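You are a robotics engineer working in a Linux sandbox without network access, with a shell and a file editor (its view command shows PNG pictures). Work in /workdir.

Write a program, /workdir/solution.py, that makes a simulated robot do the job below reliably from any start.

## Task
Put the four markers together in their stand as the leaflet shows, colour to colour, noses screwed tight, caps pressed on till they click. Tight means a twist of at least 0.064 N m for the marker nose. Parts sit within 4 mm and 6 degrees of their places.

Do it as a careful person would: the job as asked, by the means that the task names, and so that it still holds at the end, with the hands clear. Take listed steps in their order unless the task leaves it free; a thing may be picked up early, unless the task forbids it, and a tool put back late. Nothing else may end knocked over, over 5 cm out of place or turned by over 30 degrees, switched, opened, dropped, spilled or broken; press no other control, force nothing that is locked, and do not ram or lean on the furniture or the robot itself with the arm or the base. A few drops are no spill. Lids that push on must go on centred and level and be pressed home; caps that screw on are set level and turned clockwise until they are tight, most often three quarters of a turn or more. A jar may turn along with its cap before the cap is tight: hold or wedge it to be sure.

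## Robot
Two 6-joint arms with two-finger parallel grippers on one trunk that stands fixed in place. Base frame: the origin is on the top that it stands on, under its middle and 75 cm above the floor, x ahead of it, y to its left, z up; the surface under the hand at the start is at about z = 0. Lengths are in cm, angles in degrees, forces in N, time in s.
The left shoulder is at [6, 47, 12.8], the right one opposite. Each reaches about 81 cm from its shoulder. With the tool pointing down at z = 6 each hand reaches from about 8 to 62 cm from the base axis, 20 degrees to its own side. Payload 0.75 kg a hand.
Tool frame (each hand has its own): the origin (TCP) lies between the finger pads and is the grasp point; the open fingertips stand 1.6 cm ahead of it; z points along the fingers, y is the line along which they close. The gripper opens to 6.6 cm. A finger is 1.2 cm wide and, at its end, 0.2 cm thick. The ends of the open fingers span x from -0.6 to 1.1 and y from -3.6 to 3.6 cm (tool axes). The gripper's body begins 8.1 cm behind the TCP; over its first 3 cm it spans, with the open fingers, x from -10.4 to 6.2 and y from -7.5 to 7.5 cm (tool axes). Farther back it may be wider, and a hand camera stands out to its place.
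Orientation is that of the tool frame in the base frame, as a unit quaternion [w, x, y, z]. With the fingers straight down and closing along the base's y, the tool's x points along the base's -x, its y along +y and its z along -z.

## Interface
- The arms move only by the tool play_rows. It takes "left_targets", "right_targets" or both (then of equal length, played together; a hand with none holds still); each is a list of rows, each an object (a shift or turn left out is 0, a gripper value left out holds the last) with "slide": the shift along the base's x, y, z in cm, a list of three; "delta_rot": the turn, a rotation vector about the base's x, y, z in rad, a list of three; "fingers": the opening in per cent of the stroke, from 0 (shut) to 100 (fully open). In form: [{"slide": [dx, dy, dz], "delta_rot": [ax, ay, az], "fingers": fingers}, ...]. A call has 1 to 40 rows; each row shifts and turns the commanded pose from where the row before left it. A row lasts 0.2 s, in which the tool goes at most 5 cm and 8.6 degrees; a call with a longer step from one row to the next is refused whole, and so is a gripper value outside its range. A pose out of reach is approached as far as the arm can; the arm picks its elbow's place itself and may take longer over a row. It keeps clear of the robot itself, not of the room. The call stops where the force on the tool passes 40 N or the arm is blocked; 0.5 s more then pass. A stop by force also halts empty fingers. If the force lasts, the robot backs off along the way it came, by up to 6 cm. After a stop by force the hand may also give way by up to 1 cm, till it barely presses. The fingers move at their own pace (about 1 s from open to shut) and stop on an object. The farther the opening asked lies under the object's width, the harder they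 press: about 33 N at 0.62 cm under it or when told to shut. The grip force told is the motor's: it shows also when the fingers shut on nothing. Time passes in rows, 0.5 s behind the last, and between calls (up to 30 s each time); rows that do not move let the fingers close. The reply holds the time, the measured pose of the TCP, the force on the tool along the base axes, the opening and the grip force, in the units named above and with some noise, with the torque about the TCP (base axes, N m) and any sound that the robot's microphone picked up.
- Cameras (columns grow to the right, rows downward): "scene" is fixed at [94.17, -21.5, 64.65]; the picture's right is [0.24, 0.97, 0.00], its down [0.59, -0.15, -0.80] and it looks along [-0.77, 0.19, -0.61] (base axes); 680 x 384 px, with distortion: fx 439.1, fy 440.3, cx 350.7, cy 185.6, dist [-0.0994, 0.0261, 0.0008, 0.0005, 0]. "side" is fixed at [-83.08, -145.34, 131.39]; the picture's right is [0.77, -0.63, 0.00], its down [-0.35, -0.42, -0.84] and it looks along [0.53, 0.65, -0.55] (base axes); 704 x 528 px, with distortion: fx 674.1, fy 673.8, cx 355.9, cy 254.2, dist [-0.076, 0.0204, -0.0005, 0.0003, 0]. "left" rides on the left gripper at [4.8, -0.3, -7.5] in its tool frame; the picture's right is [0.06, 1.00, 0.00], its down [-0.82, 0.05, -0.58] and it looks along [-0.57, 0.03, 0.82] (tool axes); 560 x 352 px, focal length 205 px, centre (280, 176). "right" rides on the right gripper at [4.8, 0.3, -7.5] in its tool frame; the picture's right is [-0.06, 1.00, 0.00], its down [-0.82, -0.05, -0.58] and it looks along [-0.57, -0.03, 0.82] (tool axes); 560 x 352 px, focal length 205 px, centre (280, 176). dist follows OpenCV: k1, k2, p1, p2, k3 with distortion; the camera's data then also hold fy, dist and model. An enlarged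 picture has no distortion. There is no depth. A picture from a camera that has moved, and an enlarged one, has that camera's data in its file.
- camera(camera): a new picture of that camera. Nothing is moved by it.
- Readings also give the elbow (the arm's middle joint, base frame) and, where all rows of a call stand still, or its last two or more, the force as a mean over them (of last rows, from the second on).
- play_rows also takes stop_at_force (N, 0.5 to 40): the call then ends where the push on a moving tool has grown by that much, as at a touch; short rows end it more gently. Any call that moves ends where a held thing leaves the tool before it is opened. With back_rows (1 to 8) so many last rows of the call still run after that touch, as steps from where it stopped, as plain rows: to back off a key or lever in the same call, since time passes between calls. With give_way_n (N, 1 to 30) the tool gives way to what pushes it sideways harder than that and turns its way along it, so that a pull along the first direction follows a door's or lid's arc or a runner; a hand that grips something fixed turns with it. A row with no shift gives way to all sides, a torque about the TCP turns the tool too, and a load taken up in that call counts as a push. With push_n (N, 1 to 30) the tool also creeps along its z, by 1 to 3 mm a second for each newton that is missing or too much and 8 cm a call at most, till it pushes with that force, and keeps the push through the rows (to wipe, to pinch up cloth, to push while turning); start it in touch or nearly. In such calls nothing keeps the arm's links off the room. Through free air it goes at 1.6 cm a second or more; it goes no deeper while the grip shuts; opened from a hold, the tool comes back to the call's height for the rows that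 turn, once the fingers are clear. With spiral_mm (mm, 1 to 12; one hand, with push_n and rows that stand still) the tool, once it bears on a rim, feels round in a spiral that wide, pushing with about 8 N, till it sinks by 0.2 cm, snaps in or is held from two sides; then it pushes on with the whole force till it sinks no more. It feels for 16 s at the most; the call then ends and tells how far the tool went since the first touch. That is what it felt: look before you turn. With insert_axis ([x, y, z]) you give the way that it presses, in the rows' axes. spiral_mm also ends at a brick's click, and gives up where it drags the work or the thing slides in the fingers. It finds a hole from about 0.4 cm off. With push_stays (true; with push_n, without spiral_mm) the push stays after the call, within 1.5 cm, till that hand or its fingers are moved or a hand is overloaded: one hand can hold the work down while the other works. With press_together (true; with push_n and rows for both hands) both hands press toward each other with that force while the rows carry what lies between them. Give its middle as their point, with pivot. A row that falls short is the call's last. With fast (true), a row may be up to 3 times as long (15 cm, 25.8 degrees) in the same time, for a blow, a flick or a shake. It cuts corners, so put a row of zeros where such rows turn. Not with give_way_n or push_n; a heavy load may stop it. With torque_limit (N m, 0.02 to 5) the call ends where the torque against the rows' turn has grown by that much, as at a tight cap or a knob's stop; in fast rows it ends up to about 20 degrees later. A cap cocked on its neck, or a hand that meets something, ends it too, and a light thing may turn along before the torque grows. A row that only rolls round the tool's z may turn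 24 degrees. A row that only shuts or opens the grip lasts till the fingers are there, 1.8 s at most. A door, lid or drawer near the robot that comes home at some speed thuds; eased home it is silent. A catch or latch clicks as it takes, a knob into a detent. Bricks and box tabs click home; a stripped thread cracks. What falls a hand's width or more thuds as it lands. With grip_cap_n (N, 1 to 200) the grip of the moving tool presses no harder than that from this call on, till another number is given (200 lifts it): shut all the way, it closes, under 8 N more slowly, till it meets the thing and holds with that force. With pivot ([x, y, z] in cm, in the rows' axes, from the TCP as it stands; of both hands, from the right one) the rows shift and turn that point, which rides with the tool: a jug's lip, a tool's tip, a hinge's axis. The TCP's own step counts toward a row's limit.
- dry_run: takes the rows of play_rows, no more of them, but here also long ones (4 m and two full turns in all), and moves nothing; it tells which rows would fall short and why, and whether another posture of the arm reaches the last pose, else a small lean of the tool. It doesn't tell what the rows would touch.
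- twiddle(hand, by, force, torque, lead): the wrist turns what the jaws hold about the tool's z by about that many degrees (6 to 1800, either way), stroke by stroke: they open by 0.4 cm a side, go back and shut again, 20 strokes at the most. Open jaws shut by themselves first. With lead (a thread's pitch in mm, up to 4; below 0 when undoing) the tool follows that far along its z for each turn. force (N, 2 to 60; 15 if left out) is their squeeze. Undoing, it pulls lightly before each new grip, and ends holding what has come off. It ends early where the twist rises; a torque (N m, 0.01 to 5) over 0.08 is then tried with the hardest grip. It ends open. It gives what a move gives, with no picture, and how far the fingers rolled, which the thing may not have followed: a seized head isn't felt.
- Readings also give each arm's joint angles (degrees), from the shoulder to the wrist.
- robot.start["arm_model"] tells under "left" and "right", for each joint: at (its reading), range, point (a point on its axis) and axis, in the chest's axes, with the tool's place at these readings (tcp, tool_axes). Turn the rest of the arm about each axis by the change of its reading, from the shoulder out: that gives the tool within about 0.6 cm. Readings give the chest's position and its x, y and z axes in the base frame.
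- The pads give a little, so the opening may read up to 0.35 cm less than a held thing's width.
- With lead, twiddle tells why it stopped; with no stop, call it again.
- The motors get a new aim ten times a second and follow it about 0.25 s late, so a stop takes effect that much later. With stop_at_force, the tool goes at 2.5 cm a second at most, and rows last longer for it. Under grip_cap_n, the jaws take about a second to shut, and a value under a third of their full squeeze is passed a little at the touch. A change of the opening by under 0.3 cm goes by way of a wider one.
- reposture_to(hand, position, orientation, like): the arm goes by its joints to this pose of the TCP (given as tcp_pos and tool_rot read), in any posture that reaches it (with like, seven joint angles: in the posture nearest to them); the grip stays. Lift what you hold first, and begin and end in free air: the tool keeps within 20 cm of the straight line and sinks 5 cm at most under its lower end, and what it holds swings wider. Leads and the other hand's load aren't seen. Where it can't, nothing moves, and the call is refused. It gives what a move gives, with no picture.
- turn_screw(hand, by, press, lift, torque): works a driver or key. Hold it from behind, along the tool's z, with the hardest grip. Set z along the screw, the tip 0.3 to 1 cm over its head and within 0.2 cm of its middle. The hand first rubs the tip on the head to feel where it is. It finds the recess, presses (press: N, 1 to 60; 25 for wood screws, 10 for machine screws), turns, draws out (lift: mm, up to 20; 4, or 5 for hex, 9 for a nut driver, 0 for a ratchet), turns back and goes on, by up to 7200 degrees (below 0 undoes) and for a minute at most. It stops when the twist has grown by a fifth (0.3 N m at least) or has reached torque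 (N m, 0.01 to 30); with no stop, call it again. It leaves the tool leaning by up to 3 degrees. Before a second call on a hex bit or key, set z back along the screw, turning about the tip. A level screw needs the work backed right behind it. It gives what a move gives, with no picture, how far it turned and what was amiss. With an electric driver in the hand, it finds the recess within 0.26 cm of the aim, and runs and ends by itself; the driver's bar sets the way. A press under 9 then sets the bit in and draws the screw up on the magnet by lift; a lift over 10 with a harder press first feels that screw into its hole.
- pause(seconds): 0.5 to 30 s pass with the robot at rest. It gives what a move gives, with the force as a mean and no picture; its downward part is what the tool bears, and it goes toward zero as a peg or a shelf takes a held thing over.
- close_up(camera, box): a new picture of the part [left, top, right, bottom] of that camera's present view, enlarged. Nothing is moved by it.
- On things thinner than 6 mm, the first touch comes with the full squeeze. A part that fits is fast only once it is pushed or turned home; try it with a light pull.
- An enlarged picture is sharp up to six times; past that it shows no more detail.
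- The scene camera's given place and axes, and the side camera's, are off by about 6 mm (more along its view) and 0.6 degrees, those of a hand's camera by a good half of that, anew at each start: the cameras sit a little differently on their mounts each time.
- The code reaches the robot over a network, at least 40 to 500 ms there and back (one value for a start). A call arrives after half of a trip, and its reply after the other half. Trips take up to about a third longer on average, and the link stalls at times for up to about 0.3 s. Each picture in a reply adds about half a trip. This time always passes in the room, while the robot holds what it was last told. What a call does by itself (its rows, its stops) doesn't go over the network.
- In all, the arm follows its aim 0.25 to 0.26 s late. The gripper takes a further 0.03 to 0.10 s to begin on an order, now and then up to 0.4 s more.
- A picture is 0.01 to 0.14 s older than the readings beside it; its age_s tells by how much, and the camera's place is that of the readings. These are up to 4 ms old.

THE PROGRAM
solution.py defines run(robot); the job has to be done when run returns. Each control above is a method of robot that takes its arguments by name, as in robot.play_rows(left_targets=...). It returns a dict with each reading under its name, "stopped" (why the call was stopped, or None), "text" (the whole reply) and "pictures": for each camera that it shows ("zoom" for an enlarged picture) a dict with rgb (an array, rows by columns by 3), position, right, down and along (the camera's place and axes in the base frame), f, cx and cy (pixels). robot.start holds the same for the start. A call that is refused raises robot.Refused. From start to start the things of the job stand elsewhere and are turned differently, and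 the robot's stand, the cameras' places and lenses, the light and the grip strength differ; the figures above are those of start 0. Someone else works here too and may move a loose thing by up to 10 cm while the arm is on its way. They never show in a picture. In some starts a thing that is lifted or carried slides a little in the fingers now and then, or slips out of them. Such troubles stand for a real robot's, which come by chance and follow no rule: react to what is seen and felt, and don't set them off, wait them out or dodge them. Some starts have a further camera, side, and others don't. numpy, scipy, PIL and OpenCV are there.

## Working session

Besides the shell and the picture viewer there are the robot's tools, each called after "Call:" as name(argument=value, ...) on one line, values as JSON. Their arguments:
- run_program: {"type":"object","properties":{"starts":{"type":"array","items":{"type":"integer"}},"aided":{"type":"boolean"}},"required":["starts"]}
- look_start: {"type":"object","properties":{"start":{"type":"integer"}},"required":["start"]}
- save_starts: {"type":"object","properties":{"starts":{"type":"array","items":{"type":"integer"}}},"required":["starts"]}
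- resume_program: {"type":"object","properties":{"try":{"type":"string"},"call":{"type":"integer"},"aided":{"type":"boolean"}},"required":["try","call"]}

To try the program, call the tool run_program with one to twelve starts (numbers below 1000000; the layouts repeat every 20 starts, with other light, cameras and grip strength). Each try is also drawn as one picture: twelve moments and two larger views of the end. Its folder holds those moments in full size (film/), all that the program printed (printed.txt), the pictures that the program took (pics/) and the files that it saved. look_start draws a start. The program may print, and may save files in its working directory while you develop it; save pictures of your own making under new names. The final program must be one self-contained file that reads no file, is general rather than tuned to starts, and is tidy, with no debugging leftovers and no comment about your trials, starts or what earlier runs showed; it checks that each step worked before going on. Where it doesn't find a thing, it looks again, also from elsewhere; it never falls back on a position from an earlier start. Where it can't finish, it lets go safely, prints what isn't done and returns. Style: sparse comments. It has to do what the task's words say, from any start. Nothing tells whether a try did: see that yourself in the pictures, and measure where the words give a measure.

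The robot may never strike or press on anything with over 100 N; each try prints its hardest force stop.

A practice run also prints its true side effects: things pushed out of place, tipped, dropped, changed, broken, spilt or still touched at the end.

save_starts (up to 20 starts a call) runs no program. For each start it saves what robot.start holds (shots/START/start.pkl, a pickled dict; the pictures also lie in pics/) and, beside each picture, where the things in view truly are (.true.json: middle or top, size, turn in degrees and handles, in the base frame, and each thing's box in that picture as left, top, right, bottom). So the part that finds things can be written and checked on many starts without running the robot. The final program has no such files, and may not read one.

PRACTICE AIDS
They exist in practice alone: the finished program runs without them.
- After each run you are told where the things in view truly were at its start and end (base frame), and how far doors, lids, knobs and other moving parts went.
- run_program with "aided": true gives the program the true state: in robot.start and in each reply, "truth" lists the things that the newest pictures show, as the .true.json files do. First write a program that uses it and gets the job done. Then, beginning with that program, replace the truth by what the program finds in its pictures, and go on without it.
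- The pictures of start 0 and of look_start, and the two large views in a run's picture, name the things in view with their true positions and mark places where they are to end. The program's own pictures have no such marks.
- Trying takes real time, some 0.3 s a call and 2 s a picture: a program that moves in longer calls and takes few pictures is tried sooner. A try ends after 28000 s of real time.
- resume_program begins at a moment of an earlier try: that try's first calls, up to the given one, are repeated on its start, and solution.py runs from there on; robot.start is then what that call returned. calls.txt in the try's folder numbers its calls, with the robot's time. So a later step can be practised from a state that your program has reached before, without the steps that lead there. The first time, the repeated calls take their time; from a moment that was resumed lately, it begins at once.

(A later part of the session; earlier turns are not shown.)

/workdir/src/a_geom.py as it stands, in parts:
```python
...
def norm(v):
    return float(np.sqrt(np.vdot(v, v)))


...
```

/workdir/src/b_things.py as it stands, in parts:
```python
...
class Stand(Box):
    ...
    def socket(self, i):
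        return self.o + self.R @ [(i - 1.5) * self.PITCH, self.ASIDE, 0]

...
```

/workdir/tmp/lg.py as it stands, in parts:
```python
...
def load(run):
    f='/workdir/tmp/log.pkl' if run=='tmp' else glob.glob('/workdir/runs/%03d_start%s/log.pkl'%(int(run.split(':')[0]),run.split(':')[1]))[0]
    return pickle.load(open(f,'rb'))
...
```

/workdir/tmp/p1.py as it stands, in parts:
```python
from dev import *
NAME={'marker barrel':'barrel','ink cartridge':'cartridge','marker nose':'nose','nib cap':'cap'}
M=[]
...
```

```bash
cd /workdir && sed -n '/def screw/,$p' exp/e7.py | head -90; grep -v "^ *align\|miss" runs/016_start0/printed.txt | tail -50 | cut -c1-220
```

```text
barrel [28.7, 6.2, 5.5] y-121 t0 nose [28.7, 6.3, 13.3] y129 t1 rel 110
pushed [28.79  6.29 12.08] F [ 1.3 -3.1 11.3] w 2.4 33.0 T [0.18, 0.13, 0.0] []
push 8 lim 0.10 turned -298 [28.78  6.12 11.94] F [ 2.5 -4.1  9.8] w 2.4 33.4 T [0.12, -0.02, 0.0] []
    barrel [28.8, 6.1, 5.5] y-124 t2 nose [28.9, 6.0, 12.8] y-175 t2 rel 51
pushed [28.75  6.12 11.87] F [ 1.  -2.8 13.6] w 2.47 33.2 T [0.18, 0.08, -0.03] []
push 8 lim 0.10 turned -298 [28.76  6.08 11.69] F [ 1.9 -3.9 10.1] w 2.47 33.2 T [0.07, -0.04, 0.04] []
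    barrel [28.7, 6.1, 5.5] y-126 t1 nose [28.9, 6.0, 12.7] y-114 t2 rel 348
pushed [28.83  6.35 11.74] F [ 1.9 -1.5 11.5] w 2.41 32.9 T [0.12, 0.14, -0.08] []
push 8 lim 0.10 turned -298 [28.7   6.17 11.6 ] F [ 1.5 -4.5 10.6] w 2.4 33.1 T [0.01, -0.05, 0.02] []
    barrel [28.8, 6.1, 5.5] y-120 t2 nose [29.0, 6.0, 12.5] y4 t2 rel 236
pushed [28.69  6.19 11.46] F [-0.2 -0.1  9.3] w 2.48 33.1 T [0.0, 0.01, 0.01] []
push 8 lim 0.10 turned -298 [28.76  6.14 11.34] F [ 3.1 -3.7 10. ] w 2.45 32.9 T [0.13, -0.01, 0.08] []
    barrel [28.8, 6.1, 5.4] y165 t1 nose [28.8, 6.1, 12.4] y65 t1 rel 100
pushed [28.81  6.16 11.35] F [ 0.7  0.7 17.8] w 2.42 32.9 T [0.28, 0.09, 0.01] []
push 20 lim 0.12 turned -76 [28.76  5.88 11.32] F [ 0.8 -1.1  4.2] w 2.4 33.0 T [0.15, 0.13, 0.0] ['stopped in row 15 (left hand): the torque grew by the amount asked; the commanded pose is now the measured one']
    barrel [28.7, 6.0, 5.5] y101 t4 nose [28.7, 5.6, 12.4] y-15 t3 rel 116
pushed [28.85  6.09 11.3 ] F [-0.3  1.2 18.2] w 2.35 32.6 T [0.38, 0.11, 0.03] []
push 20 lim 0.12 turned -88 [28.85  5.91 11.23] F [0.3 1.4 5. ] w 2.35 33.8 T [0.03, 0.1, 0.0] ['stopped in row 15 (left hand): the torque grew by the amount asked; the commanded pose is now the measured one']
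    barrel [28.8, 6.0, 5.5] y14 t3 nose [28.8, 5.7, 12.4] y-102 t3 rel 116
pushed [28.71  6.08 11.36] F [-0.5  1.7 22.4] w 2.46 32.6 T [0.38, 0.06, 0.0] []
push 30 lim 0.20 turned -82 [28.64  5.41  7.22] F [ 1.  -0.8  5.6] w 2.13 33.2 T [0.02, 0.15, -0.05] ['stopped in row 15 (left hand): the torque grew by the amount asked; the commanded pose is now the measured one']
    barrel [28.7, 6.1, 5.5] y-22 t3 nose [28.7, 5.8, 12.4] y-139 t3 rel 117
pushed [28.75  6.08 11.37] F [-1.4  2.5 22.2] w 2.49 33.1 T [0.37, 0.07, 0.0] []
push 30 lim 0.30 turned -44 [29.11  5.75  9.96] F [-1.9  1.9  6.3] w 2.26 32.8 T [-0.09, -0.16, -0.14] ['stopped in row 9 (left hand): the torque grew by the amount asked; the commanded pose is now the measured one']
    barrel [28.9, 6.0, 5.5] y-48 t5 nose [29.3, 5.5, 12.4] y-163 t5 rel 115
pushed [28.85  6.07 11.37] F [-0.4  1.7 22.7] w 2.38 32.8 T [0.33, 0.07, -0.06] []
push 30 lim 0.45 turned -88 [28.65  5.54  8.05] F [-3.7  3.6 24.9] w 2.15 33.2 T [0.31, 0.28, 0.19] []
    barrel [28.8, 6.0, 5.5] y-102 t2 nose [28.7, 5.8, 12.4] y142 t2 rel 116
pick cap [-0.2  -0.13  0.01] ([np.float64(0.6810344827586207)], [116])
grip [ 41.02 -35.69   2.7 ] F [-0.5  1.2  4.3] w 2.18 33.3 T [0.08, 0.05, -0.03] []
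Traceback (most recent call last):
  File "solution.py", line 737, in run
    try: go(x)
         ~~^^^
  File "solution.py", line 869, in go
    f=al(n.at(6))
  File "solution.py", line 868, in al
    a,b_=R,L;p,Q=goal(R,foot+UP*5,UP,50);R.follow([R.solve(p,Q)]);return align(x,R,L,foot,n,50,.8)
                                         ~~~~~~~~^^^^^^^^^^^^^^^^
  File "solution.py", line 250, in follow
    rows, cmd, way = self.rows(path, pace, swing, bias)
                     ~~~~~~~~~^^^^^^^^^^^^^^^^^^^^^^^^^
  File "solution.py", line 215, in rows
    way = np.where(np.abs(q - last) > 0.01 * DEG, np.sign(q - last), way)
                          ~~^~~~~~
TypeError: unsupported operand type(s) for -: 'NoneType' and 'float'
```

```bash
cd /workdir && for s in 20 40 60; do echo == $s; grep "^push \|rel" runs/016_start$s/printed.txt | cut -c1-170 | sed 's/; the commanded.*//' | tail -22; done; cat > tmp/rel.py <<'EOF'
from lg import *
for r in sys.argv[1:]:
    start,log=load(r);out={}
    for i,e in enumerate(log):
        T=e['truth'] or []
        for n in T:
            if n['name']=='marker nose' and 12.2<n['centre'][2]<13.5:
                for b in T:
                    if b['name']=='marker barrel' and norm(np.subtract(b['centre'],n['centre'])[:2])<1.5:
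                        st=Stand(*e['stand'][:2]);c=e['stand'][2][int(np.argmin([norm((st.socket(k)-b['centre'])[:2]) for k in range(4)]))]
                        x=(round((b['yaw']-n['yaw'])%360),n['centre'][2],n['tilt'])
                        if not out.get(c) or out[c][-1][1:]!=x: out.setdefault(c,[]).append((i,)+x)
    print(r);[print('  ',c,v) for c,v in out.items()]
EOF
timeout 100 python3 tmp/rel.py 18:200 18:207
```

```text
== 20
push 8 lim 0.10 turned -298 [29.13  6.12 11.66] F [ 2.4 -3.5 11. ] w 2.4 22.0 T [0.09, 0.03, 0.01] []
    barrel [28.7, 6.1, 5.4] y-140 t1 nose [28.7, 6.0, 12.8] y-177 t1 rel 37
push 8 lim 0.10 turned -299 [28.9   6.17 11.65] F [ 1.9 -3.3  9.1] w 2.51 22.1 T [0.07, 0.0, -0.01] []
    barrel [28.7, 6.1, 5.5] y-142 t2 nose [28.8, 5.9, 12.7] y-115 t2 rel 333
push 8 lim 0.10 turned -299 [29.04  6.12 11.21] F [ 2.5 -2.7 11.1] w 2.47 21.8 T [0.12, 0.0, -0.02] []
    barrel [28.8, 6.0, 5.4] y-145 t1 nose [28.8, 5.9, 12.5] y-58 t1 rel 273
push 8 lim 0.10 turned -299 [29.01  6.22 11.44] F [ 1.8 -2.2 10.1] w 2.43 21.8 T [0.19, -0.01, 0.03] []
    barrel [28.8, 6.1, 5.5] y95 t2 nose [28.9, 5.9, 12.4] y4 t2 rel 91
push 20 lim 0.12 turned -81 [29.02  5.86  9.23] F [-1.8  2.   1.5] w 2.12 21.9 T [-0.1, -0.03, -0.04] ['stopped in row 15 (left hand): the torque grew by the amount asked
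    barrel [28.7, 6.0, 5.5] y48 t2 nose [28.8, 5.8, 12.4] y-44 t2 rel 92
push 20 lim 0.12 turned -72 [29.18  5.97 11.12] F [-0.7  1.6  3.7] w 2.41 22.0 T [-0.09, 0.04, -0.01] ['stopped in row 14 (left hand): the torque grew by the amount asked
    barrel [28.8, 6.0, 5.5] y-14 t3 nose [29.0, 5.7, 12.4] y-121 t3 rel 107
push 20 lim -0.05 turned 19 [29.17  6.05 10.21] F [0.1 0.8 1.5] w 2.33 22.1 T [-0.16, -0.13, 0.01] ['stopped in row 5 (left hand): the torque grew by the amount asked; th
    barrel [28.8, 6.0, 5.5] y-3 t3 nose [28.9, 5.7, 12.4] y-110 t3 rel 107
push 20 lim -0.07 turned 30 [29.25  5.9  10.2 ] F [-0.5  1.2  3.7] w 2.23 21.9 T [-0.13, -0.03, 0.05] ['stopped in row 6 (left hand): the torque grew by the amount asked;
    barrel [28.8, 6.0, 5.5] y32 t3 nose [29.0, 5.6, 12.4] y-75 t3 rel 107
push 20 lim -0.10 turned 34 [29.22  5.99 10.24] F [-0.7  0.2  3.7] w 2.29 21.8 T [-0.09, -0.01, 0.03] ['stopped in row 7 (left hand): the torque grew by the amount asked;
    barrel [28.8, 6.0, 5.5] y69 t3 nose [29.1, 5.7, 12.4] y-36 t3 rel 105
push 20 lim 0.12 turned -80 [29.02  5.81  9.67] F [-2.3  2.4  0.4] w 2.12 22.2 T [-0.14, -0.03, -0.04] ['stopped in row 15 (left hand): the torque grew by the amount aske
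    barrel [28.8, 6.0, 5.5] y13 t2 nose [28.8, 5.8, 12.4] y-92 t2 rel 105
push 20 lim 0.12 turned -37 [29.2   5.96 10.23] F [-1.5  2.8  1.2] w 2.24 22.2 T [-0.18, 0.0, -0.02] ['stopped in row 7 (left hand): the torque grew by the amount asked; 
    barrel [28.8, 6.0, 5.5] y-16 t3 nose [29.0, 5.7, 12.4] y-123 t3 rel 107
== 40
push 8 lim 0.10 turned -163 [28.58  6.2  10.04] F [-1.3  4.4  8.6] w 2.27 33.2 T [0.04, -0.03, 0.02] []
    barrel [28.6, 5.9, 5.5] y-113 t4 nose [28.4, 5.4, 12.8] y66 t4 rel 181
push 8 lim 0.10 turned -162 [28.58  6.18  9.97] F [-2.7  4.3  8.9] w 2.33 33.3 T [0.01, -0.06, 0.01] []
    barrel [28.7, 6.0, 5.5] y-120 t3 nose [28.5, 5.6, 12.7] y-34 t3 rel 274
push 8 lim 0.10 turned -163 [28.67  6.24  9.88] F [-1.8  3.   7.6] w 2.26 32.7 T [-0.04, -0.11, 0.02] []
    barrel [28.7, 6.0, 5.5] y-144 t3 nose [28.6, 5.6, 12.7] y-129 t3 rel 345
push 8 lim 0.10 turned -160 [28.47  6.13 11.19] F [-1.5  3.3  9.1] w 2.46 32.9 T [-0.04, -0.09, 0.02] []
    barrel [28.7, 6.1, 5.4] y-139 t1 nose [28.6, 6.0, 12.6] y123 t1 rel 98
push 8 lim 0.10 turned -160 [28.33  6.15 10.89] F [-2.1  1.8  9.5] w 2.47 32.7 T [-0.1, -0.1, 0.03] []
    barrel [28.6, 6.1, 5.4] y-136 t1 nose [28.5, 6.1, 12.5] y14 t1 rel 210
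push 8 lim 0.10 turned -160 [28.32  6.13 10.96] F [-2.3  2.4 10.3] w 2.48 33.2 T [-0.06, -0.04, 0.05] []
    barrel [28.6, 6.1, 5.4] y-132 t1 nose [28.5, 6.0, 12.5] y-94 t1 rel 322
push 8 lim 0.10 turned -160 [28.29  6.05 11.13] F [-2.5  1.8  8.3] w 2.48 33.1 T [-0.14, -0.03, 0.06] []
    barrel [28.6, 6.1, 5.5] y-132 t2 nose [28.5, 5.9, 12.4] y152 t2 rel 76
push 20 lim 0.12 turned -103 [28.62  5.81 10.87] F [-1.1  1.5  5.2] w 2.38 32.7 T [0.28, 0.29, -0.04] ['stopped in row 15 (left hand): the torque grew by the amount asked
    barrel [28.8, 5.9, 5.5] y-156 t4 nose [28.9, 5.5, 12.4] y95 t4 rel 109
push 20 lim 0.12 turned -128 [28.4   5.93 10.91] F [-4.3  5.5 22.9] w 2.38 32.9 T [-0.02, 0.14, 0.16] []
    barrel [28.7, 6.0, 5.5] y117 t3 nose [28.6, 5.7, 12.4] y8 t3 rel 109
push 20 lim 0.12 turned -120 [28.56  5.86 10.81] F [-0.1  1.5  4.2] w 2.37 33.3 T [0.07, 0.23, -0.06] ['stopped in row 16 (left hand): the torque grew by the amount asked
    barrel [28.8, 6.0, 5.5] y49 t3 nose [28.8, 5.6, 12.4] y-60 t3 rel 109
  align [0.74 0.88 0.59] rel [ 1.11 -0.01  2.84] [-22.62  -0.22 -52.64] toolerr [ 0.11 -0.1   0.08] [ 0.24 -0.35  0.17] miss [-0.07  0.27  0.57] [-1.18 -1.42 57.27] [ 1.1
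[('marker stand', [27.9, 2.9, 1.9], -94.0, 0), ('marker barrel', [28.7, 6.2, 5.5], 49.0, 0), ('ink cartridge', [28.8, 6.1, 6.4], 44.0, 0), ('marker nose', [28.7, 6.2, 12.
== 60
pick barrel [ 0.01  0.18 -0.  ] ([np.float64(0.35294117647058826)], [204])
  align [0.81 0.92] rel [0.3  0.02 6.79] [ -0.41  -0.17 -57.29] toolerr [ 0.06 -0.14 -0.01] [ 0.23 -0.03  0.05] miss [-0.21  0.23  1.25] [ 0.68 -0.55 57.29] None
  align [0.93 0.95 0.79] rel [0.19 0.08 9.3 ] [  0.5   -0.49 -57.29] toolerr [-0.06 -0.18  0.02] [ 0.06 -0.08 -0.18] miss [-0.13  0.17  1.44] [-0.82 -0.12 57.29] [-0.83 -
  align [0.62 0.98 0.79] rel [-0.17  0.02  2.14] [  1.38  -0.51 -57.28] toolerr [ 0.02 -0.1  -0.04] [-0.01  0.05 -0.1 ] miss [ 0.01 -0.36  2.65] [-1.    0.36 57.29] [-0.8
barrel [28.6, 6.3, 5.5] y-122 t1 nose [28.6, 6.3, 13.0] y128 t1 rel 110
push 8 lim 0.10 turned -298 [28.94  6.07 11.54] F [ 1.4 -2.3 11.5] w 2.4 25.9 T [0.12, 0.01, -0.03] []
    barrel [28.7, 6.1, 5.4] y-128 t1 nose [28.9, 6.0, 12.8] y-172 t1 rel 44
push 8 lim 0.10 turned -298 [28.89  6.09 11.35] F [ 1.9 -4.  11. ] w 2.4 26.1 T [0.02, -0.06, 0.04] []
    barrel [28.8, 6.1, 5.5] y-133 t2 nose [29.0, 5.9, 12.7] y-105 t2 rel 332
push 8 lim 0.10 turned -298 [28.84  6.04 11.31] F [ 1.3 -3.8 12.1] w 2.49 25.8 T [0.15, -0.01, 0.02] []
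    barrel [28.7, 6.1, 5.5] y-136 t1 nose [28.8, 5.9, 12.5] y-44 t1 rel 268
push 8 lim 0.10 turned -298 [28.87  6.22 11.28] F [ 2.8 -2.8  8.9] w 2.43 26.1 T [0.08, -0.06, 0.05] []
    barrel [28.8, 6.2, 5.4] y108 t1 nose [28.9, 6.1, 12.4] y15 t1 rel 93
push 16 lim 0.09 turned -21 [28.9   6.08 10.88] F [-1.  -0.1  2.9] w 2.39 25.7 T [-0.11, -0.04, 0.0] ['stopped in row 5 (left hand): the torque grew by the amount asked; 
    barrel [28.8, 6.0, 5.5] y101 t2 nose [28.9, 5.9, 12.4] y0 t2 rel 101
push 16 lim 0.09 turned -3 [29.01  6.04 10.85] F [-0.9  0.9  1.2] w 2.51 25.8 T [-0.14, -0.04, -0.03] ['stopped in row 3 (left hand): the torque grew by the amount asked;
    barrel [28.8, 6.1, 5.5] y98 t2 nose [28.9, 5.9, 12.4] y-2 t2 rel 100
18:200
   green [(96, 47, 13.0, 0), (98, 39, 12.4, 0)]
   blue [(104, 357, 13.0, 8), (106, 264, 12.4, 0), (142, 265, 12.4, 0)]
   red [(114, 167, 13.0, 0), (116, 157, 12.4, 0), (148, 158, 12.4, 0)]
   black [(126, 353, 13.0, 0), (128, 344, 12.4, 0)]
18:207
   green [(210, 232, 13.0, 0), (212, 240, 12.4, 0)]
   blue [(218, 54, 13.0, 0), (220, 48, 12.4, 0)]
   red [(226, 149, 13.0, 0), (228, 145, 12.4, 0), (256, 146, 12.4, 0)]
   black [(234, 357, 13.0, 0), (236, 350, 12.4, 0)]
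```

```bash
cd /workdir && cat build.sh && wc -l src/*.py exp/log.py && cat src/a_geom.py src/b_things.py src/c_arm.py
```

```text
#!/bin/bash
# ./build.sh [extra dev file] | ./build.sh final
cd /workdir
if [ "$1" = final ]; then cat src/[a-z]_*.py | grep -v '#D$' > solution.py
else cat src/[a-z]_*.py $1 exp/log.py > solution.py; fi
python3 -m py_compile solution.py; python3 -m pyflakes solution.py 2>/dev/null | head
   103 src/a_geom.py
   254 src/b_things.py
   300 src/c_arm.py
   101 src/d_view.py
   174 src/e_fit.py
   255 src/f_find.py
   119 src/h_room.py
   202 src/i_plan.py
   147 src/j_survey.py
   429 src/z_main.py
    49 exp/log.py
  2133 total
"""Assembles four markers in their stand: barrels, cartridges, noses, caps."""
import copy
import itertools
import re

import cv2
import numpy as np

DEG = np.pi / 180
UP = np.array([0.0, 0.0, 1.0])
SIDES = ("left", "right")
COLOURS = ("red", "green", "blue", "black")
KINDS = ("barrel", "cartridge", "nose", "cap")


class Trouble(Exception):
    """A step did not work out."""


class Slipped(Trouble):
    def __init__(self, arm):
        super().__init__("the %s slipped out of the fingers" % arm.load)
        arm.load = None


# ---------------------------------------------------------------- geometry

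def norm(v):
    return float(np.sqrt(np.vdot(v, v)))


def unit(v):
    v = np.asarray(v, float)
    return v / np.maximum(np.linalg.norm(v, axis=-1, keepdims=True), 1e-12)


def rot(v):
    return cv2.Rodrigues(np.asarray(v, float))[0]


def rotvec(R):
    v = np.array([R[2, 1] - R[1, 2], R[0, 2] - R[2, 0], R[1, 0] - R[0, 1]]) / 2
    s, c = norm(v), (np.trace(R) - 1) / 2
    if s < 1e-6:
        return v if c > 0 else cv2.Rodrigues(R)[0].ravel()
    return v * np.arctan2(s, c) / s


def rot_y(a):
    c, s = np.cos(a), np.sin(a)
    return np.array([[c, 0, s], [0, 1, 0], [-s, 0, c]])


def rot_z(a):
    c, s = np.cos(a), np.sin(a)
    return np.array([[c, -s, 0], [s, c, 0], [0, 0, 1]])


def wrap(a):
    return (a + np.pi) % (2 * np.pi) - np.pi


def heading(v):
    return float(np.arctan2(v[1], v[0]))


def level(a):
    return np.array([np.cos(a), np.sin(a), 0.0])


def circle(n):
    a = np.arange(n) * 2 * np.pi / n
    return np.c_[np.cos(a), np.sin(a), 0 * a]


def angle(a, b):
    return float(np.arctan2(norm(np.cross(a, b)), np.dot(a, b)))


def turn_to(a, b):
    """The shortest rotation that takes direction a to direction b."""
    return rot(unit(np.cross(a, b)) * angle(a, b))


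def frame_along(axis):
    """Axes whose third one is the given direction."""
    x, y, z = np.asarray(axis, float) / norm(axis)
    k = 1 / max(1 + z, 1e-9)
    return np.array([[1 - k * x * x, -k * x * y, x], [-k * x * y, 1 - k * y * y, y], [-x, -y, z]])


def attitude(yaw, lean=0.0):
    """Tool pointing down, with its fingers swung by lean toward the heading yaw."""
    return rot_z(yaw) @ rot_y(np.pi - lean)


def orthonormal(M):
    u, _, v = np.linalg.svd(M)
    return u @ v


def camera_axes(picture):
    return orthonormal(np.array([picture["right"], picture["down"], picture["along"]], float).T)


# ---------------------------------------------------------------- things

class Box:
    def __init__(self, middle, R, half):
        self.middle, self.R, self.half = np.array(middle, float), R, np.array(half, float)

    def distance(self, P):
        d = np.abs((P - self.middle) @ self.R) - self.half
        return np.linalg.norm(np.maximum(d, 0), axis=-1) + np.minimum(d.max(-1), 0)

    def blocks(self, eye, P, grow=-0.05):
        """Whether the thing, grown by grow, lies between the eye and each point."""
        a, d = (P - self.middle) @ self.R, (eye - P) @ self.R + 1e-9
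        t0, t1 = (-self.half - grow - a) / d, (self.half + grow - a) / d
        return np.maximum(np.minimum(t0, t1).max(1), 0) < np.minimum(np.maximum(t0, t1).min(1), 1)


class Balls:
    def __init__(self, balls):
        self.at, self.r = balls[:, :3], balls[:, 3]

    def distance(self, P):
        square = (P * P).sum(-1)[..., None] - 2 * P @ self.at.T + (self.at ** 2).sum(1)
        return (np.sqrt(np.maximum(square, 0)) - self.r).min(-1)

    def blocks(self, eye, P, grow=0.15):
        to = self.at - eye
        along = unit(P - eye) @ to.T
        near = (to * to).sum(1) - along ** 2 < (self.r + grow) ** 2
        return (near & (along > 0) & (along < np.linalg.norm(P - eye, axis=1)[:, None] + 0.5 * self.r)).any(1)


class Solid:
    """A solid of revolution with its foot at o and its axis along the third column of R."""

    def __init__(self, profile, foot, axis=UP):
        self.h, self.r = np.array(profile, float).T
        self.length, self.radius = self.h[-1], self.r.max()
        self.put(foot, axis)

    def put(self, foot, axis=UP):
        self.o, self.R = np.array(foot, float), frame_along(axis)
        return self

    def moved(self, foot, axis=UP):
        return copy.copy(self).put(foot, axis)

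    def raised(self, by):
        return self.moved(self.o + UP * by, self.axis)

    def out_of(self, p, R):
        """The solid in base axes, if it is given in the frame at p with axes R."""
        return self.moved(p + R @ self.o, R @ self.axis)

    def into(self, p, R):
        return self.moved((self.o - p) @ R, self.axis @ R)

    @property
    def axis(self):
        return self.R[:, 2]

    @property
    def middle(self):
        return self.at(self.length / 2)

    def at(self, h):
        return self.o + np.multiply.outer(h, self.axis)

    def distance(self, P):
        a = (P - self.o) @ self.R
        out = np.hypot(a[..., 0], a[..., 1]) - np.interp(a[..., 2], self.h, self.r)
        past = np.abs(a[..., 2] - self.length / 2) - self.length / 2
        return np.hypot(np.maximum(out, 0), np.maximum(past, 0)) + np.minimum(np.maximum(out, past), 0)

    def blocks(self, eye, P, grow=0.06):
        a, d = (P - self.o) @ self.R, unit(eye - P) @ self.R
        flat = np.maximum((d[:, :2] ** 2).sum(1), 1e-6)
        nearest = -(a[:, :2] * d[:, :2]).sum(1) / flat
        half = np.sqrt(np.maximum((self.radius + grow) ** 2 - ((a[:, :2] + nearest[:, None] * d[:, :2]) ** 2).sum(1), 0) / flat)
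        rate = np.where(np.abs(d[:, 2]) < 1e-4, 1e-4, d[:, 2])
        ends = np.sort([(-grow - a[:, 2]) / rate, (self.length + grow - a[:, 2]) / rate], 0)
        t0 = np.maximum(np.maximum(nearest - half, ends[0]), 0)
        t1 = np.minimum(np.minimum(nearest + half, ends[1]), np.linalg.norm(eye - P, axis=1))
        hit = t1 > t0
        t = t0[hit, None] + (t1 - t0)[hit, None] * np.linspace(0.03, 0.97, 9)
        X = a[hit, None] + t[..., None] * d[hit, None]
        hit[hit] = (np.hypot(X[..., 0], X[..., 1]) < np.interp(X[..., 2], self.h, self.r) + grow).any(1)
        return hit


# For each kind: the profile as (height, radius) from the foot up, the circles that show as edges, the white stretches,
# how plain its colour is, the height of its foot over the stand's top when fitted, the heights to grip it at, and its tilt and
# the height of its foot's middle when it lies.
SHAPES = {
    "barrel": dict(profile=[(0, 1.06), (0.08, 1.135), (8.48, 1.135), (8.5, 0.98), (9.5, 0.98)],
                   circles=[(0.04, 1.1), (1.1, 1.135), (3.87, 1.135), (7.85, 1.135), (9.5, 0.96), (9.5, 0.79)],
                   white=[(1.1, 3.87), (7.85, 9.5)], plain=0.25, seat=-2.95, grips=(6.6, 7.6), lying=(90, 1.135)),
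    "cartridge": dict(profile=[(0, 0.61), (0.04, 0.65), (10.3, 0.65), (10.6, 0.42)],
                      circles=[(0.02, 0.64), (9.38, 0.65), (10.6, 0.42)],
                      white=[(9.38, 10.6)], plain=0.5, seat=-2.6, grips=(8.9, 8.0), lying=(90, 0.65)),
    "nose": dict(profile=[(0, 1.28), (2.45, 1.28), (2.65, 1.1), (2.66, 0.85), (3.7, 0.85), (5.1, 0.45), (5.12, 0.3),
                          (5.5, 0.28), (6.0, 0.12)],
                 circles=[(0, 1.28), (2.5, 1.25)], white=[], plain=0.8, seat=5.7, grips=(1.7,), lying=(108, 2.0)),
    "cap": dict(profile=[(0, 1.18), (3.85, 1.18), (4.0, 1.03)],
                circles=[(0, 1.18), (3.92, 1.12)], white=[], plain=0.8, seat=8.45, grips=(2.4,), lying=(90, 1.18)),
}


class Part(Solid):
    def __init__(self, kind, colour, foot=(0, 0, 0), axis=UP):
        self.kind, self.colour, self.shape = kind, colour, SHAPES[kind]
        super().__init__(self.shape["profile"], foot, axis)

    def __str__(self):
        return "%s %s" % (self.colour, self.kind)

    @property
    def key(self):
        return self.kind, self.colour

    @property
    def tall(self):
        return self.kind in KINDS[:2]

    @property
    def upright(self):
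        return self.axis[2] > 0.9

    def reversed(self):
        return self.moved(self.at(self.length), -self.axis)

    def standing(self, xy, floor=0.0):
        return self.moved([xy[0], xy[1], floor])

    def lying(self, xy, yaw, floor=0.0):
        """The part on its side, with its middle over xy and its top toward yaw."""
        tilt, height = self.shape["lying"]
        axis = level(yaw) * np.sin(tilt * DEG) + UP * np.cos(tilt * DEG)
        return self.moved([*(xy[:2] - axis[:2] * self.length / 2), floor + height], axis)

    def outline(self, eye, gap=0.16):
        """Edge points seen from the eye, their tangents, outward directions and the expected step in brightness outward."""
        seen = (eye - self.o) @ self.R
        far, toward = norm(seen[:2]), heading(seen)
        P, T, N = [], [], []
        for h0, r0, h1, r1 in zip(self.h, self.r, self.h[1:], self.r[1:]):
            slope = (r1 - r0) / (h1 - h0)
            c = (r0 + slope * (seen[2] - h0)) / max(far, 1e-6)
            if h1 - h0 < 0.25 or abs(c) >= 0.98:
                continue
            t = np.linspace(0, 1, int((h1 - h0) / gap) + 3)[1:-1, None]
            for a in toward + np.arccos(c) * np.array([-1, 1]):
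                P.append((r0 + t * (r1 - r0)) * level(a) + (h0 + t * (h1 - h0)) * UP)
                T.append(np.tile(unit(slope * level(a) + UP), (len(t), 1)))
                N.append(np.tile(level(a), (len(t), 1)))
        for h, r in self.shape["circles"]:
            out = circle(int(2 * np.pi * r / gap))
            P.append(r * out + h * UP)
            T.append(np.cross(UP, out))
            N.append(out)
        P, T, N = self.o + np.vstack(P) @ self.R.T, np.vstack(T) @ self.R.T, np.vstack(N) @ self.R.T
        keep = ~self.blocks(eye, P, -0.03)
        return P[keep], T[keep], N[keep], np.zeros(keep.sum())

    def skin(self, gap):
        """Patches of the coloured surface in the part's own axes: their middles, and their normals times their areas."""
        if gap in self.shape:
            return self.shape[gap]
        h, r = np.r_[0, self.h, self.length], np.r_[0, self.r, 0]
        P, A = [], []
        for h0, r0, h1, r1 in zip(h, r, h[1:], r[1:]):
            n = int(np.hypot(h1 - h0, r1 - r0) / gap + 0.7)
            for t in (np.arange(n) + 0.5) / max(n, 1):
                height, radius = h0 + t * (h1 - h0), r0 + t * (r1 - r0)
                if not any(low < height <= high for low, high in self.shape["white"]):
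                    out = circle(int(2 * np.pi * radius / gap) + 3) @ rot_z(2.4 * len(P))
                    P.append(radius * out + height * UP)
                    A.append(((h1 - h0) * out - (r1 - r0) * UP) * 2 * np.pi * radius / (n * len(out)))
        return self.shape.setdefault(gap, (np.vstack(P), np.vstack(A)))

    def hull(self, grow=0.0):
        return self.o + np.vstack([(r + grow) * circle(12) + (h + grow * np.sign(h - 1)) * UP
                                   for h, r in zip(self.h, self.r)]) @ self.R.T


def rectangle(middle, R, half, gap=0.5):
    """Points on the rim of a rectangle in the xy plane of R, and the outward directions there."""
    P, N = [], []
    for k, s in itertools.product((0, 1), (-1, 1)):
        along = np.linspace(-0.95, 0.95, int(2 * half[1 - k] / gap))[:, None] * half[1 - k] * R[:, 1 - k]
        P.append(middle + s * half[k] * R[:, k] + along)
        N.append(np.tile(s * R[:, k], (len(along), 1)))
    return np.vstack(P), np.vstack(N)


class Easel(Box):
    """The leaflet, an A3 sheet that leans back; o is the middle of its lower edge."""

    def __init__(self, xy, yaw, width=42.0):
        self.o, self.R = np.array([xy[0], xy[1], 0.7]), rot_z(yaw) @ rot_y(-62 * DEG)
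        self.half = np.array([15.3, width / 2, 1.0])

    @property
    def middle(self):
        return self.o + self.R @ [14.4, 0, -1]

    def outline(self, eye):
        P, N = rectangle(self.o + 14.85 * self.R[:, 0], self.R, (14.85, 21))
        return P, np.cross(self.R[:, 2], N), N, -np.ones(len(P))


class Board(Box):
    """A wooden plate with two rails on it (the rack) or eight pegs."""
    TOP, SIZE = 0.8, (24.0, 14.0)

    def __init__(self, xy, yaw, rails):
        super().__init__([xy[0], xy[1], 0], rot_z(yaw), [self.SIZE[0] / 2, self.SIZE[1] / 2, self.TOP])
        self.rails = rails
        self.slots = self.middle + np.array([[(x, y, self.TOP) for x in (-8.7, -2.9, 2.9, 8.7)] for y in (-3.5, 3.5)]) @ self.R.T
        if rails:
            self.fittings = [Box(row.mean(0), self.R, [11, 2, 2]) for row in self.slots]
        else:
            self.fittings = [Balls(np.c_[self.slots.reshape(-1, 3) + 0.2 * UP, np.full(8, 0.75)])]


class Stand(Box):
    TOP, PITCH, ASIDE, RING = 3.7, 6.6, 0.6, 2.17

    def __init__(self, xy, yaw):
        self.o, self.R = np.array([xy[0], xy[1], self.TOP]), rot_z(yaw)
        self.half = np.array([13.5, 4.0, self.TOP / 2])
        self.colours = []

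    @property
    def middle(self):
        return self.o - UP * self.TOP / 2

    def socket(self, i):
        return self.o + self.R @ [(i - 1.5) * self.PITCH, self.ASIDE, 0]

    def rings(self, r, n):
        return np.array([self.socket(i) + r * circle(n) for i in range(4)])

    def outline(self, eye):
        rim, out = rectangle(self.o, self.R, self.half)
        P, N = np.vstack([*self.rings(self.RING, 40), rim]), np.vstack([circle(40)] * 4 + [out])
        return P, np.cross(UP, N), N, np.r_[np.ones(160), np.zeros(len(rim))]


# The lamp post and the arms' feet.
FIXTURES = [Solid([(0, 6), (5, 6), (11, 4)], (0, 0, 0)), Solid([(0, 2.6), (80, 2.6)], (0, 0, 7), (-0.45, 0, 1))]
FIXTURES += [Solid([(0, 11.5), (2, 11.5), (2.1, 7.5), (14, 7.5)], (6, y, 0)) for y in (-47, 47)]


# ---------------------------------------------------------------- arms

class Chain:
    """Kinematics of one arm: turret, shoulder, elbow and a spherical wrist."""
    JOINTS = [0, 1, 3, 4, 5, 6]

    def __init__(self, start, side):
        model = start["arm_model"][side]
        point = np.array(model["point"])
        self.sign = model["axis"][0][2]
        self.base = point[1] + np.round(start["chest position"], 1)
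        upper = point[3] - point[1]
        self.upper = norm(upper)
        self.crank = np.arctan2(upper[:2] @ level(self.sign * model["at"][0] * DEG)[:2], upper[2]) - model["at"][1] * DEG
        self.fore = round(norm(point[5] - point[3]), 1)
        self.hand = round(norm(np.array(model["tcp"]) - point[5]), 1)
        self.limits = np.array(model["range"])[self.JOINTS] * DEG

    def links(self, q):
        """Elbow, wrist and TCP, with the axes of forearm and tool."""
        s = self.sign
        turret = rot_z(s * q[0])
        elbow = self.base + turret @ rot_y(q[1] + self.crank)[:, 2] * self.upper
        fore = turret @ rot_y(q[1] + q[2]) @ rot_z(s * q[3])
        wrist = elbow + fore[:, 2] * self.fore
        R = fore @ rot_y(q[4]) @ rot_z(s * q[5])
        return elbow, wrist, wrist + R[:, 2] * self.hand, fore, R

    def forward(self, q):
        _, _, p, _, R = self.links(q)
        return p, R

    def jacobian(self, q):
        elbow, wrist, p, fore, R = self.links(q)
        s = self.sign
        hinge = rot_z(s * q[0])[:, 1]
        axes = np.array([s * UP, hinge, hinge, s * fore[:, 2], fore[:, 1], s * R[:, 2]])
        at = np.array([self.base, self.base, elbow, wrist, wrist, wrist])
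        return np.vstack([np.cross(axes, p - at).T, axes.T])

    def inverse(self, p, R):
        s = self.sign
        w = p - R[:, 2] * self.hand - self.base
        r, d = norm(w[:2]), norm(w)
        bend = (d * d - self.upper ** 2 - self.fore ** 2) / (2 * self.upper * self.fore)
        if abs(bend) >= 1:
            return None
        bend = np.arccos(bend)
        slope = np.arctan2(r, w[2]) - np.arctan2(self.fore * np.sin(bend), self.upper + self.fore * np.cos(bend))
        q1, q2, q3 = s * heading(w), slope - self.crank, bend + self.crank
        M = (rot_z(s * q1) @ rot_y(q2 + q3)).T @ R
        a, b = heading(M[:, 2]), np.arctan2(norm(M[:2, 2]), M[2, 2])
        return np.array([q1, q2, q3, s * a, b, s * heading((rot_z(a) @ rot_y(b)).T @ M[:, 0])])

    def loads(self, q):
        """Lever of the hand's weight about each joint, in half metres."""
        elbow, wrist, _, fore, R = self.links(q)
        hand = 8 * R[:, 2]
        out = level(self.sign * q[0])
        moment = np.array([-hand[1], hand[0], 0])
        return np.array([0, (wrist + hand - self.base) @ out, (wrist + hand - elbow) @ out,
                         self.sign * moment @ fore[:, 2], moment @ fore[:, 1], 0]) / 50


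# The hand as balls (x, y, z, radius) in the tool frame; a finger's y counts from its pad.
FINGER = np.array([(0.2, 0.15, 1.4, 0.3), (0.7, 0.15, 1.4, 0.3), (-0.05, 0.4, 0.6, 0.45), (0.7, 0.4, 0.6, 0.45),
                   (-0.3, 0.7, -0.5, 0.65), (0.7, 0.7, -0.5, 0.65), (-0.75, 1.2, -1.9, 0.9), (0.75, 1.2, -1.9, 0.9),
                   (-1.3, 1.6, -3.5, 1.15), (0.85, 1.6, -3.5, 1.15), (-1.9, 1.7, -5, 1.25), (1.5, 1.7, -5, 1.25),
                   (-1.2, 1.7, -6.7, 1.4), (0.6, 1.7, -6.7, 1.4)])
HAND = np.array([(x, y, -9, 2.1) for x in (-1.5, 0.5) for y in np.linspace(-6, 6, 6)]
                + [(3.3, 0, -8.6, 1), (5, 0, -8.4, 1.4), (-9.4, -1, -11.7, 3), (-9.4, 1, -11.7, 3), (-6, 0, -12.3, 1.8),
                   (-0.8, 0, -12, 3.6), (-0.8, 0, -16, 4.3), (0, 0, -20, 5)])
PINCH = np.array([0.3, 0.0, 1.1])


class Arm:
    """One arm. Poses are true ones: readings corrected by the calibration."""

    def __init__(self, robot, side):
        self.robot, self.side = robot, side
        self.chain = Chain(robot.start, side)
        self.cal = np.zeros(18)                 # joint offsets, camera mount, sag
        self.read(robot.start)
        self.cmd = self.q.copy()                # joint command, as far as it is known
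        self.way = np.zeros(6)                  # the side on which each joint's friction was last taken up
        self.stopped, self.clicked = None, False
        self.load = None                        # the held part, in the tool frame
        picture = robot.start["pictures"][side]
        R = orthonormal(np.array(robot.start["arm_model"][side]["tool_axes"]).T)
        self.eye, self.eye_axes = np.array([4.8, 0.29 * self.chain.sign, -7.48]), R.T @ camera_axes(picture)
        self.eye_shift = np.array(picture["position"]) - robot.start[side + "_tcp_pos"] - R @ self.eye

    def read(self, reply):
        self.reply = reply  #D
        q = np.array(reply[self.side + "_joint angles"])[Chain.JOINTS] * DEG
        J = self.chain.jacobian(q)[:3]
        miss = np.array(reply[self.side + "_tcp_pos"]) - self.chain.forward(q)[0]
        self.q = q + J.T @ np.linalg.solve(J @ J.T + 400 * np.eye(3), miss)
        self.width = reply[self.side + "_width"]

    def error(self, q, cal=None):
        cal = self.cal if cal is None else cal
        return cal[:6] + cal[12:] * self.chain.loads(q)

    def pose(self, q=None, cal=None):
        q = self.q if q is None else q
        return self.chain.forward(q + self.error(q, cal))

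    def camera_pose(self, q, cal=None):
        cal = self.cal if cal is None else cal
        p, R = self.pose(q, cal)
        return p + R @ (self.eye + cal[6:9]), R @ rot(cal[9:12]) @ self.eye_axes

    def held(self):
        return self.load.out_of(*self.pose())

    def balls(self, q, opening, load=None):
        elbow, wrist, p, _, R = self.chain.links(q + self.error(q))
        finger = FINGER + [0, opening / 2, 0, 0]
        balls = [finger, finger * [1, -1, 1, 1], HAND]
        if load is not None:
            balls.append(np.c_[load.at(np.linspace(0.8, load.length - 0.8, 6)), np.full(6, load.radius)])
        balls = np.vstack(balls)
        balls[:, :3] = p + balls[:, :3] @ R.T
        t = np.linspace(0.15, 1, 7)[:, None]
        limbs = np.vstack([wrist + t * (elbow - wrist), elbow + 0.5 * t * (self.chain.base - elbow)])
        return np.vstack([balls, np.c_[limbs, np.full(14, 4.5)]])

    def body(self, q=None):
        """The arm with a margin around it, as an obstacle to the other one."""
        return Balls(self.balls(self.q if q is None else q, self.width, self.load) + [0, 0, 0, 2.5])

    def solve(self, p, R, margin=3.0):
        """Joint readings at which the tool truly has this pose, clear of limits and singularities, or None."""
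        q = self.chain.inverse(np.asarray(p, float), R)
        if q is None:
            return None
        q = q - self.error(q)
        low, high = self.chain.limits.T + np.array([[1], [-1]]) * margin * DEG
        if np.any(q < low) or np.any(q > high) or q[2] < self.chain.crank + 4 * margin * DEG or q[4] < 5 * margin * DEG:
            return None
        return q

    def strain(self, q):
        """Cost of a posture: stretched out, twisted, or near a limit or a singularity."""
        bend, twist, wrist, roll = (q[2] - self.chain.crank) / DEG, q[3] / DEG, q[4] / DEG, q[5] / DEG
        return float(np.sum(np.maximum([(40 - bend) / 15, abs(twist) / 60, (38 - wrist) / 12, (wrist - 110) / 10,
                                        (abs(roll) - 135) / 30], 0) ** 2))

    def radial(self, p):
        return heading(np.asarray(p)[:2] - self.chain.base[:2])

    def reach(self, p):
        return norm(np.asarray(p)[:2] - self.chain.base[:2])

    def band(self, q):
        """Half the width of each joint's dead band."""
        return np.array([0.14, 0.25 + 0.6 * abs(self.chain.loads(q)[1]), 0.5, 0.15, 0.2, 0.1]) * DEG

    def lead(self, q, way):
        """How far the command has to stand ahead of the joints."""
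        return way * self.band(q) - np.array([0, 0.6 * self.chain.loads(q)[1], 0, 0, 0, 0]) * DEG

    def rows(self, path, pace):
        """Rows through the joint readings in path; also the command and friction state they leave."""
        rows, cmd, way, last = [], self.cmd, self.way, self.q
        for q in path:
            way = np.where(np.abs(q - last) > 0.01 * DEG, np.sign(q - last), way)
            goal = q + self.lead(q, way)
            a, b = self.chain.forward(last), self.chain.forward(q)
            n = int(max(norm(b[0] - a[0]) / pace, np.abs(q - last).max() / (11 * DEG)) + 0.999) or 1
            while True:
                aims = [cmd] + [goal + (last - q) * (1 - k / n) for k in range(1, n + 1)]
                poses = [self.chain.forward(c) for c in aims]
                steps = [(b[0] - a[0], rotvec(b[1] @ a[1].T)) for a, b in zip(poses, poses[1:])]
                if all(norm(s) < 4.9 and norm(w) < 8.4 * DEG for s, w in steps[1:]):
                    break
                n += 1
            for s, w in steps:
                m = int(max(norm(s) / 4.9, norm(w) / (8.4 * DEG))) + 1
                rows += [{"slide": (s / m).tolist(), "delta_rot": (w / m).tolist()} for _ in range(m)]
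            cmd, last = goal, q
        return rows, cmd, way

    def play(self, rows, **options):
        """Plays rows; False if they were cut short."""
        for i in range(0, len(rows), 40):
            reply = self.robot.play_rows(**{self.side + "_targets": rows[i:i + 40]}, **options)
            self.read(reply)
            self.stopped = reply["stopped"] or ("out of reach" if "out of reach" in reply["text"] else None)
            self.clicked |= bool(re.search("heard.*(snap|click)", reply["text"]))
            if self.load is not None and self.width < self.load.radius:
                self.resync()
                raise Slipped(self)
            if self.stopped:
                self.resync()
                return False
        return True

    def resync(self):
        self.way = np.zeros(6)
        self.cmd = self.q + self.lead(self.q, self.way)

    def follow(self, path, pace=4.0, free=True, rest=0, fingers=None, **options):
        """Moves through joint readings. In free air the miss at the end corrects the command's estimate."""
        before = self.q
        rows, cmd, way = self.rows(path, pace)
        if fingers is not None:
            rows[0]["fingers"] = 100 * fingers / 6.6
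        if not self.play(rows + [{} for _ in range(rest)], **options):
            return False
        self.cmd, self.way = cmd, way
        if free:
            swept = np.abs(np.diff([before] + list(path), axis=0)).sum(0) > 0.5 * DEG
            slack = self.cmd - self.q - self.lead(self.q, 0)
            band = self.band(self.q)
            self.cmd = self.q + self.lead(self.q, 0) + np.where(swept, way * band, np.clip(slack, -band, band))
        return True

    def line(self, p, R=None, start=None, step=2.0):
        """Joint readings along a straight line to the pose, or None."""
        q = self.q if start is None else start
        p0, R0 = self.pose(q)
        w = np.zeros(3) if R is None else rotvec(R @ R0.T)
        n = int(max(norm(p - p0) / step, norm(w) / (7 * DEG))) + 1
        path = []
        for k in range(1, n + 1):
            nxt = self.solve(p0 + (p - p0) * k / n, rot(w * k / n) @ R0, margin=1.0)
            if nxt is None or np.abs(nxt - q).max() > 40 * DEG:
                return None
            q = nxt
            path.append(q)
        return path

    def slide(self, p, R=None, pace=2.0, **options):
        path = self.line(np.asarray(p, float), R, step=pace)
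        if path is None:
            raise Trouble("the %s arm cannot reach that pose" % self.side)
        return self.follow(path, pace, **options)

    def settle(self, p, R, tolerance, tip=PINCH, onward=-UP, tries=3):
        """Comes to the pose with the friction taken up for a stroke along onward."""
        goal = self.solve(p, R, margin=1.0)
        if goal is None or np.abs(goal - self.q).max() > 90 * DEG:
            raise Trouble("the %s arm cannot reach that pose" % self.side)
        rate = np.linalg.lstsq(self.chain.jacobian(goal + self.error(goal)), np.r_[onward, 0, 0, 0], rcond=1e-3)[0]
        rate = np.clip(rate, -3 * DEG, 3 * DEG)
        run_up = np.where(rate < -0.02 * DEG, -1, 1) * np.maximum(0.8 * np.abs(rate), np.array([3, 6, 6, 5, 5, 5]) * DEG / 10)
        for _ in range(tries):
            if not self.follow([goal - run_up, goal - run_up, goal - 0.4 * run_up, goal], pace=2.0, rest=1):
                raise Trouble("the %s arm was stopped: %s" % (self.side, self.stopped))
            if self.is_at(p, R, tolerance, tip, onward):
                break

    def is_at(self, p, R, tolerance, tip=PINCH, onward=-UP):
        at, axes = self.pose()
        miss = at + axes @ tip - p - R @ tip
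        return norm(np.cross(miss, onward)) < tolerance and abs(miss @ onward) < 2.5 * tolerance

    def nudge(self, miss, drops, **options):
        """Fine move without turning: one row for each drop, and sideways by miss.

        The turret is left in the middle of its dead band unless it has to move."""
        before = self.q
        true = before + self.error(before)
        wrist = self.chain.links(true)[1]
        out = level(self.radial(wrist))
        side = np.cross(UP, out) * self.chain.sign
        aside = miss @ side if abs(miss @ side) > 0.035 else 0.0
        way = np.sign(aside)
        slack = self.band(before)[0] * self.reach(wrist)
        shifts = np.outer(drops, -UP)
        shifts[0] += (aside + (0.8 * way - self.way[0]) * slack) * side + (miss @ out) * out
        as_read = self.chain.jacobian(before)[:3] @ np.linalg.pinv(self.chain.jacobian(true))[:, :3]
        shifts = np.diff(np.round(np.cumsum(shifts @ as_read.T, 0), 2), axis=0, prepend=0)
        if not self.play([{"slide": s.tolist()} for s in shifts], **options):
            return False
        moved = self.q - before
        p, R = self.chain.forward(self.cmd)
        cmd = self.chain.inverse(p + shifts.sum(0), R)
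        self.cmd = self.cmd + moved if cmd is None else cmd
        way = 0.8 * way + (aside - moved[0] * self.reach(wrist)) / slack
        self.way = np.where(np.abs(moved) > 0.15 * DEG, np.sign(moved), self.way)
        self.way[0] = np.sign(moved[0]) if abs(moved[0]) > 0.04 * DEG else np.clip(way, -1, 1)
        return True

    def roll(self, by, step, **options):
        """Turns the last joint alone, by step degrees a row."""
        n = int(abs(by) / (step * DEG)) + 1
        axis = self.chain.forward(self.cmd)[1][:, 2]
        done = self.play([{"delta_rot": (axis * by / n).tolist()} for _ in range(n)], **options)
        if done:
            self.cmd[5] += by * self.chain.sign
        return done

    def grip(self, opening):
        self.play([{"fingers": float(np.clip(100 * opening / 6.6, 0, 100))}])
        return self.width
```

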